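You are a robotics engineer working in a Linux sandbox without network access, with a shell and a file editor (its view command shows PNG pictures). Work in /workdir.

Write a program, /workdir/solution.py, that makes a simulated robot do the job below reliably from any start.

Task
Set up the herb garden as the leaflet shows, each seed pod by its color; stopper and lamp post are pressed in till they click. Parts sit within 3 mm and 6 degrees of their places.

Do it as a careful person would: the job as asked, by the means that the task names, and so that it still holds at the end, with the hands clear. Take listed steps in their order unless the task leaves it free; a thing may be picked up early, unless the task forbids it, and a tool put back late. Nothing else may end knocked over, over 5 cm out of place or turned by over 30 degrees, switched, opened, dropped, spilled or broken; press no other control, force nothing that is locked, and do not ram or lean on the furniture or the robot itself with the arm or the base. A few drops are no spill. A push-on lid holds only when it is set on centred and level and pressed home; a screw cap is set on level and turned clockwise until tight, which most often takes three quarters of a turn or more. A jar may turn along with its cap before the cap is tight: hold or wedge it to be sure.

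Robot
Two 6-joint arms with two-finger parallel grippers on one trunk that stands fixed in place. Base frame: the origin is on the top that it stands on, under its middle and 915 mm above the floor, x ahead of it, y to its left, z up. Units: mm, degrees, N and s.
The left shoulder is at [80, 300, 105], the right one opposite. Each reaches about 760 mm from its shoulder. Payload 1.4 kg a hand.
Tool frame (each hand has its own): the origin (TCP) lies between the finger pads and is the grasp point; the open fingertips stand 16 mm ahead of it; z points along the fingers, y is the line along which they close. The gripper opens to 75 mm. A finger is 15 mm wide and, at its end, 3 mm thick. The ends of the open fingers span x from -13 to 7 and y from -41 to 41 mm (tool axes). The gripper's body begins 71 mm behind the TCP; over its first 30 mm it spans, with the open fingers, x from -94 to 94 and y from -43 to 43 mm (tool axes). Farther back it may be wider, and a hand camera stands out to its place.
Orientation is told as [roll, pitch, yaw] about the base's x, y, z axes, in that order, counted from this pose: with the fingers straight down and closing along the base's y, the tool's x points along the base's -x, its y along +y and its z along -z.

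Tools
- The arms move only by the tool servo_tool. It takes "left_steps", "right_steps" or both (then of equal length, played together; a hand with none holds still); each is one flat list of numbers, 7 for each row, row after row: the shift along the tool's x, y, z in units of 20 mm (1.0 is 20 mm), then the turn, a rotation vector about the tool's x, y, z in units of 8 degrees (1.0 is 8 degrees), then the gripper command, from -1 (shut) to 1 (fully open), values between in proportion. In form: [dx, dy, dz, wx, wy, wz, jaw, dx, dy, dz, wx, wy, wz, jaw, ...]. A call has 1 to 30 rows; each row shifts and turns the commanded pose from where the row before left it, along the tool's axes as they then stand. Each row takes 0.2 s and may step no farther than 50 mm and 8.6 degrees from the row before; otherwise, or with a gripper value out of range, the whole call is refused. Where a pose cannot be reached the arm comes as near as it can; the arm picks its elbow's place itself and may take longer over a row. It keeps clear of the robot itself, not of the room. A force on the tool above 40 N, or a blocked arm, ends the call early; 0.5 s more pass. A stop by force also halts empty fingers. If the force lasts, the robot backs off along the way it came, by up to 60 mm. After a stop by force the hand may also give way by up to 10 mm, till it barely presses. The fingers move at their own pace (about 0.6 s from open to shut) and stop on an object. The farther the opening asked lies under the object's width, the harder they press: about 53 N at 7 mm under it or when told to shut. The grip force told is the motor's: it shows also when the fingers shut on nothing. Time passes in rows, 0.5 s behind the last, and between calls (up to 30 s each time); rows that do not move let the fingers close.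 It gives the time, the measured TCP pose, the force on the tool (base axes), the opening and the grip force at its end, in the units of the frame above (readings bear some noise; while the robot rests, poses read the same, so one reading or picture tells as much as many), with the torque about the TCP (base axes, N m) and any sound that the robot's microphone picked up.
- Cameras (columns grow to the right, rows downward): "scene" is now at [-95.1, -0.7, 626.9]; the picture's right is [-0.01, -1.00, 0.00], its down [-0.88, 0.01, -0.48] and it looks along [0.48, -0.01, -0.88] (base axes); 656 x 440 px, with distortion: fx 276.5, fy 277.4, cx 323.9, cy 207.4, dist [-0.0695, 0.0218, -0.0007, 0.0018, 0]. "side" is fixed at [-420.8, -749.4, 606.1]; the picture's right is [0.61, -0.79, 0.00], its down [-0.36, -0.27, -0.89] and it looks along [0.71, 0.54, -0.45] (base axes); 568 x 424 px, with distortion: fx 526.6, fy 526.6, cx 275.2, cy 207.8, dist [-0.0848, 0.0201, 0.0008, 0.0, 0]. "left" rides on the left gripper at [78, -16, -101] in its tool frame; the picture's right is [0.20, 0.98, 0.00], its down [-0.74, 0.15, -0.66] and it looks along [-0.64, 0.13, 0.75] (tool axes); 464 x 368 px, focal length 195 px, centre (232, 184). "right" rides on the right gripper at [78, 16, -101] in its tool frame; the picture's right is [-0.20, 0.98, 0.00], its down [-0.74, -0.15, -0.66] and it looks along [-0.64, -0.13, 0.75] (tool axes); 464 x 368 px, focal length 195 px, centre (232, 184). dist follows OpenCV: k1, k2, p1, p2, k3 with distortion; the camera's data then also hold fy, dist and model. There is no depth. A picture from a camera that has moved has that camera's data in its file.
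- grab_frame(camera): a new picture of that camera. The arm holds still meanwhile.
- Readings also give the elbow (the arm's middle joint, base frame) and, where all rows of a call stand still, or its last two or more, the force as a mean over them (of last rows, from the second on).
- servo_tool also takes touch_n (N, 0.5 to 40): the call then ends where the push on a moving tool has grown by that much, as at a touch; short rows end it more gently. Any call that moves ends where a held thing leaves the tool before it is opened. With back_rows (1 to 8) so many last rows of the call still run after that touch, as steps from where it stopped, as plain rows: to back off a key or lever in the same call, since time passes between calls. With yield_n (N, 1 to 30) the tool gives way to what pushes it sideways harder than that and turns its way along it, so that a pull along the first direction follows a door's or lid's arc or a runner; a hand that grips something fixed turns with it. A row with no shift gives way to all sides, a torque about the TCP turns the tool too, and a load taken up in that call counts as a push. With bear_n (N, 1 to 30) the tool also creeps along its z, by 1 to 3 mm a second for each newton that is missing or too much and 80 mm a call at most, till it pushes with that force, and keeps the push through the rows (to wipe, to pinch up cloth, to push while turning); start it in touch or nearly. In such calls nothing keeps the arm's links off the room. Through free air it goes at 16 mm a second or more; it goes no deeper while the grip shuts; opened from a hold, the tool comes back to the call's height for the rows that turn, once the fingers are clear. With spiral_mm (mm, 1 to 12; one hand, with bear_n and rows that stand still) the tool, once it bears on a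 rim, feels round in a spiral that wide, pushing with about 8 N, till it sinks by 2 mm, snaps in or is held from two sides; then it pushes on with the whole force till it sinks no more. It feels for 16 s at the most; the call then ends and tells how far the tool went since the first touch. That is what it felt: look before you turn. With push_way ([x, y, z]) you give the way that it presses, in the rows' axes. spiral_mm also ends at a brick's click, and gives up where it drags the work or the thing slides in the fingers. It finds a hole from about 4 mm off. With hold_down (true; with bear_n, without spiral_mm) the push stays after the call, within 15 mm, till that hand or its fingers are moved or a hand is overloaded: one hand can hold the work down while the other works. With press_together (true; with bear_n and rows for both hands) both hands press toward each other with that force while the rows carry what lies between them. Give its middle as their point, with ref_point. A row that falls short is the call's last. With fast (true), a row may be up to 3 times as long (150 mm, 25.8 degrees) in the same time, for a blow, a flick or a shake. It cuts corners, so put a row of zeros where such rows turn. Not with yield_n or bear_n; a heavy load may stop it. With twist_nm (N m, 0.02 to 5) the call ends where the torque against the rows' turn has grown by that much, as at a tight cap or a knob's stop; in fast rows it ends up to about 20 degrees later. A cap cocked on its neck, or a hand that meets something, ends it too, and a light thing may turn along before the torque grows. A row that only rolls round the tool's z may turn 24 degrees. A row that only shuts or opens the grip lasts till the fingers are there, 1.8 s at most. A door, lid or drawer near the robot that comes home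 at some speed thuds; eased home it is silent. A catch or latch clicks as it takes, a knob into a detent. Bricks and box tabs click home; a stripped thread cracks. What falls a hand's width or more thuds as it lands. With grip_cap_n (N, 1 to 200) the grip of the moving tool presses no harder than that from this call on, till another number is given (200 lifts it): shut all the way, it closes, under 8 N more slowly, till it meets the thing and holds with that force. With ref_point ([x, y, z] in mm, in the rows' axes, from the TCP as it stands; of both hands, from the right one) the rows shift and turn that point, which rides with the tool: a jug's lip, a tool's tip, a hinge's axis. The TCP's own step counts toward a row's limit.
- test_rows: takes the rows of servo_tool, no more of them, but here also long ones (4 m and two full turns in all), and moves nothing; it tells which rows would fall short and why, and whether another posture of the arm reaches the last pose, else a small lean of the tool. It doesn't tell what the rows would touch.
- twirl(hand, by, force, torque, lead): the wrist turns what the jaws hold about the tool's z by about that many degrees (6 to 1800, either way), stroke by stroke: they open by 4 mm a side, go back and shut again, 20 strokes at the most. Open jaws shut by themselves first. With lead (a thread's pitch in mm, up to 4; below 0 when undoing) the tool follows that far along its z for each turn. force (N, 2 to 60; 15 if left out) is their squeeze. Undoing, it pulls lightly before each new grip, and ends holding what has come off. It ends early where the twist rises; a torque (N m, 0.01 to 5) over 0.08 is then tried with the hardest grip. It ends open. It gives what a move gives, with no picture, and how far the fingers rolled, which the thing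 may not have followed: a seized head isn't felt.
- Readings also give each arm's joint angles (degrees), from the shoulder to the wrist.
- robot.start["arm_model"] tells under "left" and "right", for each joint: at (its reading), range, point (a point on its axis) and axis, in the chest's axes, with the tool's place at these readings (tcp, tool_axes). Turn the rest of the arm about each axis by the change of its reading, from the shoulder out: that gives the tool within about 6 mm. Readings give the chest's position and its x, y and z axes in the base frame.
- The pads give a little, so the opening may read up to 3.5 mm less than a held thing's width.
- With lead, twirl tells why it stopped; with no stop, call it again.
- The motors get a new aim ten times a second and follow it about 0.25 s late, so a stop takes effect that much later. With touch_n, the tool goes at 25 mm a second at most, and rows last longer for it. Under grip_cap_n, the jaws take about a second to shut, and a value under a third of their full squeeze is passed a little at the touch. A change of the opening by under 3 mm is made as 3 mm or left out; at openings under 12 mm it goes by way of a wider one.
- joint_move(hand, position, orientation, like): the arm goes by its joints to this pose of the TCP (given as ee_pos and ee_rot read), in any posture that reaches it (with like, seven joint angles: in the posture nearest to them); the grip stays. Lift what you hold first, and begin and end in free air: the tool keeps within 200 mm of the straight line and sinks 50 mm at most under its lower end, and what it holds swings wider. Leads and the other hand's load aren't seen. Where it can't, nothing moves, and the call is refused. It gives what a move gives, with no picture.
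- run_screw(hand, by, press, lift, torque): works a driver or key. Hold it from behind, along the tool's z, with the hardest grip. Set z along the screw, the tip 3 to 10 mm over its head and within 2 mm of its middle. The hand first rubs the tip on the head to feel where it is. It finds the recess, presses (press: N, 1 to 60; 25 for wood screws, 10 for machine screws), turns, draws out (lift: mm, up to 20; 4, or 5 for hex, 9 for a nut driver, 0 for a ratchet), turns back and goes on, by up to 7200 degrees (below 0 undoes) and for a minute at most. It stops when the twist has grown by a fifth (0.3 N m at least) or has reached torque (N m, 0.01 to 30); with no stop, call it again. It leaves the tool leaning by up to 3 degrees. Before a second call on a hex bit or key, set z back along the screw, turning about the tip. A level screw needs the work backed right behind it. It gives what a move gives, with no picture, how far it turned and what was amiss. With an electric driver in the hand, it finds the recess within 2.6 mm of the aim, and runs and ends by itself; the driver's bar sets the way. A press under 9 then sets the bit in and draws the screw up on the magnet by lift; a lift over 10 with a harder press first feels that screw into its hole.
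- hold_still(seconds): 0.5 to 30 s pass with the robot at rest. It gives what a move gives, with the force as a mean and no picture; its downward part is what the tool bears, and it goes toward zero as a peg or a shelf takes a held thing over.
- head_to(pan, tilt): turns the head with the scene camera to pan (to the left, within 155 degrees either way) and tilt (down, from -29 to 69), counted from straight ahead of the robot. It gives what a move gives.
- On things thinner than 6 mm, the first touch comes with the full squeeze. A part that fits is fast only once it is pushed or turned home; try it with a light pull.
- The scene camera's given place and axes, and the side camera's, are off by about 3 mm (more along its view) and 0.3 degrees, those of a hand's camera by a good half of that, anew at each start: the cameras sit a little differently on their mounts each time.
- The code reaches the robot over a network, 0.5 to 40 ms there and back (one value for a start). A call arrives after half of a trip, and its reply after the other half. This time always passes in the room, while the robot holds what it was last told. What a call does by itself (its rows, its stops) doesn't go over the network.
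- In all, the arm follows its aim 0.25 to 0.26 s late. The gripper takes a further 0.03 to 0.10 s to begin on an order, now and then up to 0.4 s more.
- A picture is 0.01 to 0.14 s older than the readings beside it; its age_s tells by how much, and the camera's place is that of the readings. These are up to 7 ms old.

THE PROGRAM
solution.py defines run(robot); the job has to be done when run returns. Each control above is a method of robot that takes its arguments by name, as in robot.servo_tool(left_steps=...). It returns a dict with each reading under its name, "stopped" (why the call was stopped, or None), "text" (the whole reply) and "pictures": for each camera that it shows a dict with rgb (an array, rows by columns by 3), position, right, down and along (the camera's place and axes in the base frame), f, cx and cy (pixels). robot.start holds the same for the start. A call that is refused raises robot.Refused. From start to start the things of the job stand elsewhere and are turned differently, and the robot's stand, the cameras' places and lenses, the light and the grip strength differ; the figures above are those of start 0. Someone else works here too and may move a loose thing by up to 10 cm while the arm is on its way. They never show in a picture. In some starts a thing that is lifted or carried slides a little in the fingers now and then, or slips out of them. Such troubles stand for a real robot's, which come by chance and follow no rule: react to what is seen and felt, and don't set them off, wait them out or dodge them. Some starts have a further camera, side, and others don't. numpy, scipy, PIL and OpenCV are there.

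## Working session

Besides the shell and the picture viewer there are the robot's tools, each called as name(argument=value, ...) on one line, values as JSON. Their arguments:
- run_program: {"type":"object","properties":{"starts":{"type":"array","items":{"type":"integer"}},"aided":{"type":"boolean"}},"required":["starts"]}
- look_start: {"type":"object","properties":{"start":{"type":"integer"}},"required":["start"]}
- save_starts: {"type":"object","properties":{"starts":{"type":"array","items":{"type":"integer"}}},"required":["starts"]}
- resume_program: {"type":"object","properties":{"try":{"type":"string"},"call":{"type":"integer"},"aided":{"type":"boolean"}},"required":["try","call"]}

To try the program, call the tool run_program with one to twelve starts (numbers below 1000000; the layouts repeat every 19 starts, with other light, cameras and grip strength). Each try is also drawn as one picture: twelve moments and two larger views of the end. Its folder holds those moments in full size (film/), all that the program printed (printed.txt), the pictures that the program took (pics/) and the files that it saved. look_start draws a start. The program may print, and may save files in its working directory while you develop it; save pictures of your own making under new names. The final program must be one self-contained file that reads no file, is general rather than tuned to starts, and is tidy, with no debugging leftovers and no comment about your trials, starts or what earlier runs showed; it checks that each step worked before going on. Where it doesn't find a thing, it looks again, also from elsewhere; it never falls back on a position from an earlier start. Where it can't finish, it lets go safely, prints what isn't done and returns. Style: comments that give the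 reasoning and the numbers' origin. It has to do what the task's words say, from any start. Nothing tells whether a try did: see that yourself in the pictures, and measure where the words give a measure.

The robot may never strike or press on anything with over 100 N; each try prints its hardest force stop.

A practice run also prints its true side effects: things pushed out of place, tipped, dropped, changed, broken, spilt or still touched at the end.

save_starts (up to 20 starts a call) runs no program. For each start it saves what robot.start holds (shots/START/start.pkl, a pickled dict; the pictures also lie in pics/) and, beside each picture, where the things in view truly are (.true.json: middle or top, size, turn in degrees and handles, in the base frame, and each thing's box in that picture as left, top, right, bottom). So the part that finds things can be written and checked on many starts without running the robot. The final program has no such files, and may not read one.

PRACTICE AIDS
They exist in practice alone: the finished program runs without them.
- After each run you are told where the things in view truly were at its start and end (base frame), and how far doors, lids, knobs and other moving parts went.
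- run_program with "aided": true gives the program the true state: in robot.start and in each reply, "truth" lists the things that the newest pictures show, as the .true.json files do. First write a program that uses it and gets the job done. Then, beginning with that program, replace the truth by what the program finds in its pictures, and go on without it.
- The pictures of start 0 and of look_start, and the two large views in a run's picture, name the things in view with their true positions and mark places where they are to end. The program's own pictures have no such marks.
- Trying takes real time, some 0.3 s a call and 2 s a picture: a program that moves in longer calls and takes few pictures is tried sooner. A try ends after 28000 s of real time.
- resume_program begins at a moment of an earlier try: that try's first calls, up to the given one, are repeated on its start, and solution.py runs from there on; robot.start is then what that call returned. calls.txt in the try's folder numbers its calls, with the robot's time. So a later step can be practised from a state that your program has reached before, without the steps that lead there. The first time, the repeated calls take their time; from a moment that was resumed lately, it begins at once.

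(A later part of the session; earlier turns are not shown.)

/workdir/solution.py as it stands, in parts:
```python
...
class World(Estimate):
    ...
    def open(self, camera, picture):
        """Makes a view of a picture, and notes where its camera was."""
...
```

```bash
cd /workdir && cat src/g_job.py
```

```text
# ------------------------------------------------------------------- the job

class Step(NamedTuple):
    """How one part is put in."""
    part: str
    side: str              # the hand on whose side it is laid out
    base: str              # the thing that takes it
    seat: tuple            # where its foot comes to rest in that thing
    entry: float           # how far above the seat it meets the rim
    hold: tuple            # where it is gripped: x, y, the fingertips' height, the top
    width: float           # between the fingers
    leans: tuple           # of the hand: the least, the best and the most
    squeeze: float = 50
    tilt: tuple = (0, 0)   # about its x and y, to dip a corner into the rim
    slide: tuple = (0, 0, 0, 0)  # that corner's way to the walls: from, height, push outward and down
    gap: float = 6         # between a finger and the part, before and after the grip
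    play: float = 0        # how much farther back it may be gripped
    press: float = 0       # the most that it is pressed home with
    twist: float = 0       # how far it is twisted to free a jam
    click: bool = False
    watched: bool = False  # the holding hand cannot see the fit, so the other one comes to look


# The leaflet's order. Seats, rims and widths follow from the shapes. The hand leans forward, since
# the wrist runs into its limit when it points straight down from high up. Square parts have about a
# millimetre of play, so they go in corner first, tipped till it is some 4 mm or more below the
# opposite one. A push fit takes up to 45 N. Pods and domes are thin plastic and get half the squeeze.
BACK_FIRST = 'purple', 'blue', 'green', 'red', 'yellow'  # so that the hand never reaches over a filled hole
STEPS = [
    Step('pump', 'left', 'tank', (CRADLE_X, 0, TANK_FLOOR), entry=6.3, hold=(-2, 0, 16, 33.6), width=39.5,
         leans=(10, 22, 40), squeeze=40, tilt=(-3, -3.5), slide=(3, 0, -1, 2)),
    Step('deck', 'left', 'tank', (0, 0, 66.7), entry=9.3, hold=(9, 0, 7, 23), width=11,
         leans=(3, 15, 33), tilt=(2, 3.2), slide=(-3, 4, 1.3, 0), play=24),
    Step('dipstick', 'left', 'deck', (*DIPSTICK_HOLE, DECK_TOP - 50), entry=50, hold=(0, 0, 54, 66), width=16,
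         leans=(3, 15, 30), watched=True),
    Step('stopper', 'left', 'deck', (*STOPPER_HOLE, DECK_TOP - 6.3), entry=6.3, hold=(0, 0, 14, 23), width=16,
         leans=(0, 11, 15), press=45, click=True),
    *(Step(colour + ' pod', 'right', 'deck', (*POD_HOLES[colour], DECK_TOP - POD_RING), entry=POD_RING,
           hold=(0, 0, 36, POD_TOP), width=38, leans=(6, 18, 36), squeeze=25) for colour in BACK_FIRST),
    *(Step('dome', 'right', colour + ' pod', (0, 0, POD_FLOOR), entry=POD_TOP - POD_FLOOR,
           hold=(0, 0, 11, 20), width=30, leans=(6, 18, 36), squeeze=25) for colour in BACK_FIRST),
    Step('post', 'left', 'tank', (SOCKET_X, 0, 35), entry=40.5, hold=(0, 0, 112, 140), width=24,
         leans=(18, 30, 48), tilt=(-5, -9), slide=(3, 0, -1, 2), gap=14, press=45, twist=3, click=True, watched=True),
    Step('hood', 'right', 'post', (-SLEEVE_X, 0, POST_TOP - 27), entry=27, hold=(48, 0, 14, 26.3), width=30,
         leans=(30, 42, 60), tilt=(-4, -8), slide=(-3, 0, .8, 1.5), gap=14, press=6, twist=3, watched=True)]
TURN = Step('tank', 'left', 'tank', (0, 0, 0), entry=0, hold=(0, 110.6, 54, TANK_TOP), width=9,
            leans=(6, 18, 36), gap=12)


class Errand:
    """Takes one part to its seat."""

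    def __init__(self, gardener, step):
        self.gardener, self.step, self.side, self.world = gardener, step, step.side, gardener.world
        self.arm, self.base = gardener.arms[step.side], self.world[step.base]
        # Of the like domes: one that sits badly in this seat, else the nearest loose one that has been seen.
        self.part = max((thing for thing in self.world.things if thing.name == step.part),
                        key=lambda part: (part.parent is self.base, part.parent is None, part.located, part.place[1]))
        self.nose = flat(SLEEVE_X if step.part == 'hood' else 0)  # the middle of the end that goes in
        self.clear = max(block.top for block in self.part.blocks) - step.hold[2] + 15  # lifts the fingers off it
        self.opening = step.width + 2 * step.gap
        self.eyes = [self.side]
        self.grip, self.spin = None, 0  # the hand's pose on the part, and how far a round one is turned on the way
        self.misses, self.twist, self.dither = 0, 0, np.zeros(2)

    @property
    def hand(self):
        return self.gardener.hand(self.side)

    @property
    def seat(self):
        return self.base.pose @ flat(*self.step.seat)

    @property
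    def offset(self):
        """The part's pose against its seat, taken at its nose."""
        self.world.follow_arms()
        seat = self.seat @ flat(yaw=yaw_of(inv(self.seat) @ self.part.pose) * self.part.round)
        return six(inv(seat @ self.nose) @ self.part.pose @ self.nose)

    def glide(self, *goals, step, push=None):
        return self.gardener.glide(self.side, goals, step, push)

    def look(self):
        """Looks with the hand and any other eye. Returns the views."""
        views, slack = [], self.part.slack
        for eye in self.eyes:
            views.append(self.gardener.look(eye))
            self.part.slack = None  # the next eye sees the same moment
        self.part.slack = slack
        return views

    def look_again(self):
        """Looks, but drops the views if one disagrees on the tank: another can be fooled by a shift along its sight."""
        before, views = self.world.save(), self.look()
        if any(view.refutes(*self.world.riders(self.world['tank'])) for view in views):
            note('   REFUTED')
            self.world.restore(before)
            return []
        return views

    def sees_part(self):
        """Looks. Returns whether an eye confirms the part."""
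        return any(view.confirms(self.part) for view in self.look())

    def grip_at(self, lean, back):
        """The hand's pose in the part's frame, with the middle of what the pads cover on the hold."""
        x, y, tip, top = self.step.hold
        sine, cosine = np.sin(np.radians(lean)), np.cos(np.radians(lean))
        pad = -1, 0, (8 * sine + 16 * cosine - (top - tip) / 2) / cosine  # the tips end 16 mm past the TCP
        return hand_pose((x + back, y, (tip + top) / 2), 0, lean) @ inv(frame(pad))

    def plan(self):
        """Chooses the grip, and the turn at the seat, that suit the arm at both ends of the way."""
        step, part, gardener = self.step, self.part, self.gardener
        turns = np.arange(-90, 91, 15) if part.round else [0]
        least, best, most = step.leans
        holds = np.array(list(itertools.product(np.linspace(least, most, 11), np.arange(0, step.play + 1, 8))))
        grips = np.array([[flat(yaw=turn) @ self.grip_at(lean, back) for turn in turns] for lean, back in holds])
        points = gardener.body(self.side, self.opening)[::2]
        hovering, costs = self.lined_up(min(step.entry, 40) + 10, 0, 0), []
        for pose, above, apart in ((part.pose, raised(part.pose, 30), [part]),
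                                   (self.seat, hovering, [part] if step.base == 'tank' else [part, self.base])):
            strain = gardener.strain(self.side, np.array([pose @ grips, above @ grips])).max(0)
            costs.append(strain + (7 - gardener.clearance(pose @ grips, points, apart)).clip(0) ** 2 / 2)
        # The fingers' broad bases stand out forward, toward whatever stands behind the trays.
        reach = at(part.pose @ grips, points)
        overreach = ((reach[..., 0] - BACK).clip(0) * (reach[..., 2] < 200)).max(-1)
        costs[0] += overreach / 4 + abs(holds - (best, 0)).sum(1)[:, None] / 5
        costs = costs[0][:, :, None] + costs[1][:, None]
        if 'pod' in part.name:  # it is not turned, so that its label reads from the front
            costs += 1e3 * (1 - np.eye(len(turns)))
        hold, start, end = np.unravel_index(costs.argmin(), costs.shape)
        self.grip, self.spin = grips[hold, start], turns[end] - turns[start]
        note('   plan cost %.1f lean %d back %d turn %d spin %d' % (costs.min(), 180 - tilt_of(self.grip), holds[hold, 1], turns[start], self.spin))

    def approach(self):
        """Goes over the part in two stages with a look at each, and follows it if it has been moved."""
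        part, gardener = self.part, self.gardener
        near = part.place if part.place.any() else self.world['mat' if self.side == 'left' else 'board'].place
        sightings = gardener.sightings(self.side, part, near)
        seen = part.located
        for _ in range(16):
            if not seen:
                next(sightings)
            loose, planned = part.parent is None, part.pose
            seated = part.parent is self.base  # if it does not show there, the fingers will tell
            part.slack = (spreads(6, .1, 0, 0 if part.round else 5), np.eye(4)) if loose else None
            self.plan()
            self.arm.set_jaw(self.opening + 12)
            gardener.travel(self.side, raised(planned @ self.grip, min(self.clear + 30, 100)))
            self.world.loosen(part, spreads(1.5, .1, 0, 0 if part.round else 1) * loose)
            seen = self.sees_part() or seated
            if seen and length((part.pose - planned)[:3, 3]) < 12:
                planned = part.pose
                self.arm.set_jaw(self.opening)
                self.glide(raised(planned @ self.grip, min(self.clear - 7, 30)), step=5)
                seen = self.sees_part() or seated
                if seen and length((part.pose - planned)[:3, 3]) < 5:  # from farther aside a finger would topple it
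                    return
                self.glide(raised(self.hand, self.clear + 15), step=8)
            note('   again' if seen else '   lost')
        raise Trouble('it keeps moving')

    def grasp(self):
        """Grips the part, and checks the width between the fingers."""
        part, world, arm, step = self.part, self.world, self.arm, self.step
        self.approach()
        for _ in range(4):
            if length((self.hand - part.pose @ self.grip)[:3, 3]) > 2:
                self.glide(part.pose @ self.grip, step=3)
        arm.grip(0, grip_cap_n=step.squeeze)
        note('   width', arm.width)
        if not -5 < arm.width - step.width < 1.8:  # pads and rubber give; a part that reads wider sits askew
            if part.parent is self.base:
                world.attach(part, None)
                part.located = False
            raise Trouble('the fingers missed it')
        # The closing fingers centre the part and square it up.
        pushed = np.array([.4, 2, .1, .3, .3, 0 if part.round else 2])
        world.loosen(part, pushed, inv(part.pose) @ flat(*part.place, yaw_of(self.hand)))
        grip = flat(yaw=(yaw_of(inv(part.pose) @ self.hand) - yaw_of(self.grip)) * part.round) @ self.grip
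        world.constrain(part, world.hands[self.side], grip, np.eye(4), np.array([1e3, .3, 1e3, .4, 1e3, .4]))
        part.slack = None
        self.look()

    def lift(self):
        """Lifts the part clear of its neighbours or its stand, and looks how it sits in the fingers."""
        part, world, arm = self.part, self.world, self.arm
        arm.holding = arm.width
        if part.parent is not self.base:
            part.home = part.pose
        world.attach(part, world.hands[self.side])
        # Between flat pads a thing can slide two ways and pivot.
        part.slack = np.array([4, .2, 4, .3, 6, .3]), inv(part.local)
        note('   in hand', six(inv(part.local) @ inv(self.grip)))
        goal = raised(self.hand, 40)
        self.glide(goal, step=4)
        world.loosen(part, spreads(.15, .15, .2, .1))
        mat_lies = self.look()[0].confirms(world['mat'])
        # A part that binds in its stand lifts the mat, whose 4 N hold the soft arm down by about 8 mm.
        if part.name in STANDS and not mat_lies and self.hand[2, 3] < goal[2, 3] - 4:
            world.loosen(world['mat'], spreads(4, 0, 0, 2))
            raise Trouble('it binds in its stand')

    def let_go(self):
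        """Opens the fingers and draws them straight up."""
        self.arm.grip(self.opening)
        self.glide(raised(self.hand, self.clear), step=4)

    def lined_up(self, height, outward, tilt):
        """The part's pose over its seat, shifted and tipped away from the shoulder."""
        away = np.array([1, -SIGN[self.side]])
        tipped = tilt * np.array(self.step.tilt) * (-away[1], away[0])
        aside = frame((*outward * away + self.dither, height), (*tipped, self.twist))
        return self.seat @ self.nose @ aside @ inv(self.nose)

    def over(self, height, outward=0, tilt=0):
        """The hand's pose that lines the part up."""
        return self.lined_up(height, outward, tilt) @ flat(yaw=self.spin) @ inv(self.part.local)

    def carry(self, watched):
        """Takes the part over its seat, and follows the tank if that has been moved."""
        gardener, step, tank, other = self.gardener, self.step, self.world['tank'], OTHER[self.side]
        sightings = gardener.sightings(self.side, tank, tank.place)
        while True:
            # It stays higher than the part can have slid down in the fingers.
            height = max(step.entry + (35 if step.part == 'post' else 25), TANK_TOP + 20 - self.seat[2, 3])
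            gardener.travel(self.side, self.over(height, step.slide[0], 1))
            if watched:
                lowered = gardener.bulk(self.side, self.world.joints_for(self.side, self.over(0))[0])
                gardener.watch(other, raised(self.seat @ self.nose, step.entry)[:3, 3], 160, 0, lowered)
                self.eyes = [other, self.side]
                self.world.loosen(self.part, np.array([1.5, 0, 1.5, 0, 1, 0]), inv(self.part.local))
            if self.sees_tank():
                self.show('hover')
                return
            next(sightings)

    def sees_tank(self):
        """Looks. Returns whether the tank shows where it is thought to be, or close by."""
        world, tank = self.world, self.world['tank']
        world.loosen(tank, spreads(1, 0, 0, .3))
        views, riders = self.look_again(), world.riders(tank)
        if self.step.part == 'post' and views:
            self.gauge(views)
        if any(view.confirms(*riders) for view in views):
            return True
        note('   ask the head')
        self.gardener.face(tank.place)  # a large part may hide the tank from the hand that holds it
        return self.gardener.look('scene').confirms(*riders)

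    def gauge(self, views):
        """Finds the ends of a long part, whose sides look the same however far it has slid along them."""
        shifts = np.arange(-40., 21)
        poses = [self.part.pose @ flat(z=shift) for shift in shifts]
        sums = sum(self.world.rate(view, self.part, poses) for view in views)
        gains = sums[:, 0] - FAINT * sums[:, 1]
        note('   gauge %d gain %.1f' % (shifts[gains.argmax()], gains.max() - gains[abs(shifts) < 3].max()))
< truncated lines 262-298 >
...)), step=1, push=self.force(outward / 2, down))
        self.show('righted')
        return length(self.offset[:2]) < 12

    def enter(self):
        """Lowers the part into its rim. Returns whether it went in."""
        entry, (short, level) = self.step.entry, self.step.slide[:2]
        depth = min(entry, 14) if any(self.step.tilt) else 6  # pressed on a rim by 6 mm, the arm gives about 3 N
        self.glide(self.over(entry + level + 12, short, 1), step=3)
        if not self.look_again():
            return False
        self.show('seen')
        self.close_in()
        if any(self.step.tilt) and not self.dip():
            return False
        self.glide(self.over(entry - depth), step=1.5, push=0)
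        if self.step.twist and self.offset[2] > entry - depth / 2:
            self.wiggle()
        self.touched()
        self.show('sunk')
        if depth < 14:  # so small a step may be the part's sliding in the fingers
            self.look()
        self.show('IN' if self.offset[2] < entry - depth / 2 else 'BLOCKED')
        if self.offset[2] > entry - depth / 2:
            return False
        # Being in, it tells where the seat is.
        rim = inv(self.base.pose) @ self.seat @ self.nose
        self.world.constrain(self.part, self.base, self.nose, rim, spreads(1.5, 1e3, 1e3, 1e3))
        return True

    def wiggle(self):
        """Twists a jammed part either way under a light push, and keeps the twist at which it sinks."""
        height = self.offset[2]
        for twist in self.twist + self.step.twist * np.array([1, -1, 0]):
            self.twist = twist
            self.glide(self.over(height - 2), step=1, push=self.force(0, 4))
            self.show('wiggled')
            if self.offset[2] < height - 4:
                return

    def lower(self):
        """Lowers the part 10 mm at a time, so that a jam is met with a few newtons and can be rocked free."""
        while self.offset[2] > .5:
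            goal = max(self.offset[2] - 10, -2)
            self.glide(self.over(goal), step=2, push=0)
            self.show('down')
            if self.offset[2] > goal + 5 and self.step.twist and goal > 0:
                self.wiggle()
            if self.offset[2] > goal + 5:
                self.glide(*(self.over(goal + 2, 0, tilt) for tilt in (-.4, .4, 0)), step=1, push=0)
                self.show('rocked')
            if goal < 0 or self.offset[2] > goal + 6:
                break

    def press(self):
        """Presses the part along its axis, harder each time, till it clicks or skids away."""
        force = 1
        while force < self.step.press and not self.arm.clicked:
            if length(self.offset[:2]) > 16 or self.offset[2] < -14:
                break
            force += 5
            if not self.glide(self.hand, step=1, push=self.force(0, force)):
                return  # a stop takes the load off
            self.show('pressed')
        # The load shifts the readings by millimetres. Eased off at once, the arm would drag the tank that far.
        for force in (*np.arange(force - 6, 2, -6), 0):
            self.glide(self.hand, step=1, push=self.force(0, force))
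        self.show('eased')

    def insert(self):
        """Takes the part to its seat. Returns whether it has come home."""
        # After a few misses the other hand comes to look, and then the aim is varied by the fit's play.
        self.twist, self.dither = 0, self.world.random.normal(size=2) * .9 * (self.misses > 2)
        self.carry(self.step.watched or self.misses > 1)
        self.arm.clicked = False
        if not self.enter():
            return False
        self.lower()
        if self.step.press:
            self.press()
        if self.step.click:
            return self.arm.clicked
        if not self.look_again():
            return False
        self.show('seated')
        # Too high, it is stuck; too low or too far aside, it has gone down past its seat.
        return -6 < self.offset[2] < np.clip(self.step.entry / 2, 4.5, 6) and length(self.offset[:2]) < 9

    def back_out(self):
        """Draws the part up out of its rim after a miss."""
        self.glide(raised(self.hand, max(self.step.entry + 14 - self.offset[2], 0)), step=3, push=0)
        self.touched()

    def settle(self):
        """Notes that the part sits in its seat, with the play that it has there."""
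        play = spreads(.5, .3, .3, 0 if self.part.round or self.step.click else .4)
        self.world.put(self.part, self.base, flat(*self.step.seat), play)
        self.part.slack = None

    def watch(self, side, distance):
        """Brings a hand's camera to bear on the seated part."""
        self.gardener.watch(side, at(self.seat, self.step.hold[2] * UP), distance, 45)

    def sits(self):
        """Whether the part shows in its seat, from where the hand is or else from elsewhere."""
        part = self.part
        for distance in (0, 130, 180):
            if distance:
                self.watch(self.side, distance)
            self.world.loosen(part, spreads(1, 1.5, 1, 0 if part.round else 1))
            part.slack = spreads(3, 3, 7, 0 if part.round else 3), np.eye(4)
            # The hand's own close view comes last, and may overrule the other hand's.
            views = [self.gardener.look(eye) for eye in self.eyes]
            seen, offset = any(view.confirms(part) for view in views), self.offset
            self.show('released' if seen else 'UNSEEN')
            # Within its rim a part has a millimetre of play, so its height and tilt tell the most.
            # One view may misjudge its place by 3 mm, or by 6 if it is as dark as the pump.
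            near = length(offset[:2]) < (4 if part.round else 7) and length(offset[3:]) < 6
            if seen and near and offset[2] < min(self.step.entry / 4, 4):
                self.settle()
                return True
        return False

    def release(self):
        """Lets go and checks the part, unless its click has told already."""
        self.world.attach(self.part, self.base)
        if self.step.click:
            self.settle()
        self.let_go()
        if not self.step.click and not self.sits():
            raise Trouble('it does not sit right')

    def run(self):
        """Does the step, or raises Trouble."""
        self.gardener.make_room(self.side)
        self.grasp()
        self.lift()
        # A part from a stand is as hard to put back as to put in, so it is kept in one grip through all troubles.
        standing = self.part.name in STANDS
        while self.misses < (12 if standing else 5):
            try:
                if self.insert():
                    self.release()
                    self.gardener.done.add(self.step)
                    return
            except Trouble:
                if not (standing and self.arm.holding):
                    raise
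            self.misses += 1
            self.back_out()
            if not standing and length(six(self.part.local @ self.grip)[:3]) > 7:  # half a pad's width
                raise Trouble('it has slid in the fingers')
        raise Trouble('it does not go in')

    def put_back(self):
        """Sets the held part down where it came from, and again if it stays high on something."""
        part, over_home = self.part, length((self.part.place - self.part.home[:3, 3])[:2]) < 15
        for _ in range(5):
            if not over_home:
                self.gardener.make_room(self.side)
                self.gardener.travel(self.side, raised(part.home, 35) @ inv(part.local))
                self.look()
            self.glide(part.home @ inv(part.local), step=2, push=0)
            if part.place[2] < part.home[2, 3] + 8:
                return
            over_home = False

    def abandon(self):
        """Frees the hand after a trouble, and notes where the part is likely to be."""
        part, world = self.part, self.world
        if self.arm.holding:
            self.put_back()
        if part.parent is world.hands[self.side]:
            pose = flat(*part.place[:2], TRAY_TOP, yaw_of(part.pose))
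            world.put(part, None, pose, spreads(3, .3, .1, 0 if part.round else 3))
            part.located = length((part.place - part.home[:3, 3])[:2]) < 15  # else it has fallen on the way
        part.slack = None
        self.let_go()


class Dropping(Errand):
    """Lets a dome go inside its pod's rim, just short of the floor. From higher it bounces; pressed, it springs."""

    # The ways in which a dome comes to rest over its seat, as measured in close-up pictures:
    # upright within its play, or leaning any way round with one side on the rim.
    UPRIGHT = [flat(x, y, -.7) for x in (-.8, 0, .8) for y in (-.8, 0, .8)]
    RESTS = UPRIGHT + [flat(yaw=way) @ frame((-back, 0, height), (0, tilt, 0)) @ flat(yaw=-way)
                       for tilt, back, height in ((19, 3.8, 2.8), (23, 4.7, 3.2), (46, 1, 5.9))
                       for way in range(0, 360, 20)]

    @property
    def hangs(self):
        """Whether the dome would go in. The rim's chamfer catches it from 3 mm off; half of that is kept in hand."""
        return length(self.offset[:2]) < 1.4 and self.offset[2] < self.step.entry + 3

    def lift(self):
        leaning = self.part.parent is self.base
        super().lift()
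        if leaning:  # its tilt in the fingers is hard to see, so it is set down and gripped anew
            raise Trouble('it has to be stood upright first')

    def insert(self):
        """Steers the dome over the rim without touching it, and on into it. Returns whether it is in."""
        self.carry(False)
        self.glide(self.over(self.step.entry + 10), step=3)
        if not self.look_again():
            return False
        self.show('seen')
        for height in (6, 4, 2.5, *[1.5] * 9):
            self.glide(self.over(self.step.entry + height), step=1.5)
            if self.hangs:
                if not self.look_again():
                    return False
                self.show('hangs')
                if self.hangs:
                    return self.sink()
        self.show('ASTRAY')
        return False

    def sink(self):
        """Lowers the dome past the rim's chamfer. Returns whether it has got there."""
        for _ in range(3):
            self.glide(self.over(1.5), step=1.5, push=0)
            if self.offset[2] < 3.5:
                self.show('IN')
                return True
        self.show('BLOCKED')
        return False

    def let_go(self):
        """Leaves the open fingers round the dome for a moment, as it may set the light pod rattling."""
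        self.arm.grip(self.opening)
        self.gardener.robot.hold_still(seconds=2)
        self.glide(raised(self.hand, self.clear), step=4)

    def sits(self):
        """Tries all rests on the pictures. A lean toward a camera hardly shows, so in doubt the hands take turns."""
        gardener, part, sums = self.gardener, self.part, 0
        for side, distance in ((self.side, 0), (OTHER[self.side], 130), (self.side, 130), (OTHER[self.side], 180)):
            self.settle()
            if distance:
                gardener.make_room(side)
                self.watch(side, distance)
            part.located = False  # so that it does not sway the fit of its pod
            view = gardener.look(side)
            sums += self.world.rate(view, part, self.seat @ self.RESTS)
            scores = sums[:, 0] / sums[:, 1].clip(20)
            upright, leaning = scores[:len(self.UPRIGHT)].max(), scores[len(self.UPRIGHT):].max()
            note('   poll %s upright %.2f leaning %.2f tilt %.0f' % (side, upright, leaning, tilt_of(self.RESTS[scores.argmax()])))
            self.show('polled')
            # A clear lead settles it, but a dome is only taken out again on the word of two views.
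            if abs(upright - leaning) > .08 and scores.max() > .45 and (upright > leaning or distance):
                break
        self.settle()
        part.local = part.local @ self.RESTS[scores.argmax()]
        return upright > max(leaning, CLEAR)


class Turning(Errand):
    """Turns the empty tank on the counter by its left wall, so that both wrists can work high above it."""

    def best_turn(self):
        """The least turn that brings post and hood within easy reach; 30 degrees would be too much."""
        turns = np.arange(-26, 27, 2)
        costs = abs(turns) / 10
        # The hands' poses in the tank's frame, when they hold the post and the hood over their seats.
        hands = {'left': hand_pose((SOCKET_X, 0, 235), 0, 33), 'right': hand_pose((26, 0, 275), 0, 45)}
        for side, hand in hands.items():
            costs += self.gardener.strain(side, np.array([self.part.pose @ flat(yaw=turn) @ hand for turn in turns]))
        note('   turn %.0f by %d cost %.1f from %.1f' % (yaw_of(self.part.pose), turns[costs.argmin()], costs.min(), costs[13]))
        return turns[costs.argmin()]

    def run(self):
        """Turns the tank about its middle if that is of use, and looks where it has got to."""
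        if abs(self.best_turn()) < 3:
            return
        self.gardener.make_room(self.side)
        self.grasp()
        tank, grip = self.part.pose, inv(self.part.pose) @ self.hand
        self.glide(*(tank @ flat(yaw=turn) @ grip for turn in np.linspace(0, self.best_turn(), 6)[1:]), step=3)
        turned = flat(*tank[:2, 3], 0, yaw_of(self.hand @ inv(grip)))
        self.world.put(self.part, None, turned, spreads(4, .1, .1, 3))
        self.let_go()
        if not self.sees_part():
            next(self.gardener.sightings(self.side, self.part, tank[:3, 3]))
        self.show('turned')


def persist(errand):
    """Makes errands and runs them till one works."""
    attempt = None
    for _ in range(7):
        try:
            if attempt:
                attempt.abandon()
            attempt = errand()
            return attempt.run()
        except Trouble as trouble:
            print('Trouble with the %s: %s' % (attempt.step.part, trouble))
            note('!! TROUBLE', trouble)
    attempt.abandon()
    raise Trouble('seven attempts failed')


def work(gardener):
    """Does the steps in their order."""
    for step in STEPS[len(gardener.done):]:
        checkpoint(gardener)
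        note('==', step.part, step.base)
        if step.part == 'deck':  # the last chance to take the tank by its wall
            persist(functools.partial(Turning, gardener, TURN))
        persist(functools.partial(Dropping if step.part == 'dome' else Errand, gardener, step))


def run(robot):
    """Does the job, or as much of it as works, and leaves the hands clear."""
    gardener = Gardener(robot)
    try:
        gardener.survey()
        work(gardener)
    except (Trouble, robot.Refused) as trouble:
        left = ', '.join(step.part for step in STEPS if step not in gardener.done)
        print('Stopped, as %s. Not done: %s.' % (trouble, left))
    for side in SIGN:
        gardener.retire(side)
```

```bash
cd /workdir && grep -c "def strokes" solution.py && python -c "import ast;ast.parse(open('solution.py').read());print('ok')" && ls runs | tail -3 && sed -n 258,302p src/g_job.py
```

```text
1
ok
049_start309
049_start310
049_start311
        poses = [self.part.pose @ flat(z=shift) for shift in shifts]
        sums = sum(self.world.rate(view, self.part, poses) for view in views)
        gains = sums[:, 0] - FAINT * sums[:, 1]
        note('   gauge %d gain %.1f' % (shifts[gains.argmax()], gains.max() - gains[abs(shifts) < 3].max()))
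        if gains.max() > gains[abs(shifts) < 3].max() + 3:  # as much as one end's edge is worth
            self.part.shift([0, 0, shifts[gains.argmax()], 0, 0, 0])
            self.world.loosen(self.part, spreads(0, 1.5, 0, 0))

    def force(self, outward, down):
        """The wind-up that pushes the part's nose toward the far corner of its seat, and down."""
        way = self.seat[:3, :3] @ (outward, -SIGN[self.side] * outward, -down)
        return self.arm.wind_up((self.part.local @ self.nose)[:3, 3], way)

    def touched(self):
        """Admits that a touch may have shifted the tank, and the part in the pads."""
        self.world.loosen(self.world['tank'], spreads(1, 0, 0, .4))
        self.world.loosen(self.part, np.array([.2, 0, .2, .3, 1.5, .3]), inv(self.part.local))

    def close_in(self):
        """Comes down toward the rim in short moves, till friction leaves the part on its line."""
        short, level = self.step.slide[:2]
        funnel = any(self.step.tilt)  # a dipped corner needs less of an aim
        for height in np.array([7, 5.5, 4, 4]) + self.step.entry + level + 2 * funnel:
            self.glide(self.over(height, short, 1), step=1.5)
            goal = self.lined_up(height, short, 1)
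            if length((self.part.pose @ self.nose - goal @ self.nose)[:2, 3]) < (1.5 if funnel else .9):
                return

    def dip(self):
        """Sets a corner into the rim, slides it to the walls and rights the part. Returns whether they held it."""
        over, entry, (short, level, outward, down) = self.over, self.step.entry, self.step.slide
        self.glide(over(entry + level, short, 1), step=1.5, push=0)
        self.show('touch')
        self.glide(over(entry + level - .5, short, 1), step=.2, push=self.force(0, down))
        self.show('down')
        self.glide(over(entry + level - 1, 0, 1), step=.6, push=self.force(outward, down))
        self.show('slid')
        if length(self.offset[:2]) > 10:
            return False
        # It sinks as it is righted, so that the corner cannot jump out again.
        self.glide(over(max(min(self.offset[2], entry) - 7, 0)), step=1, push=self.force(outward / 2, down))
        self.show('righted')
        return length(self.offset[:2]) < 12

    def enter(self):
```

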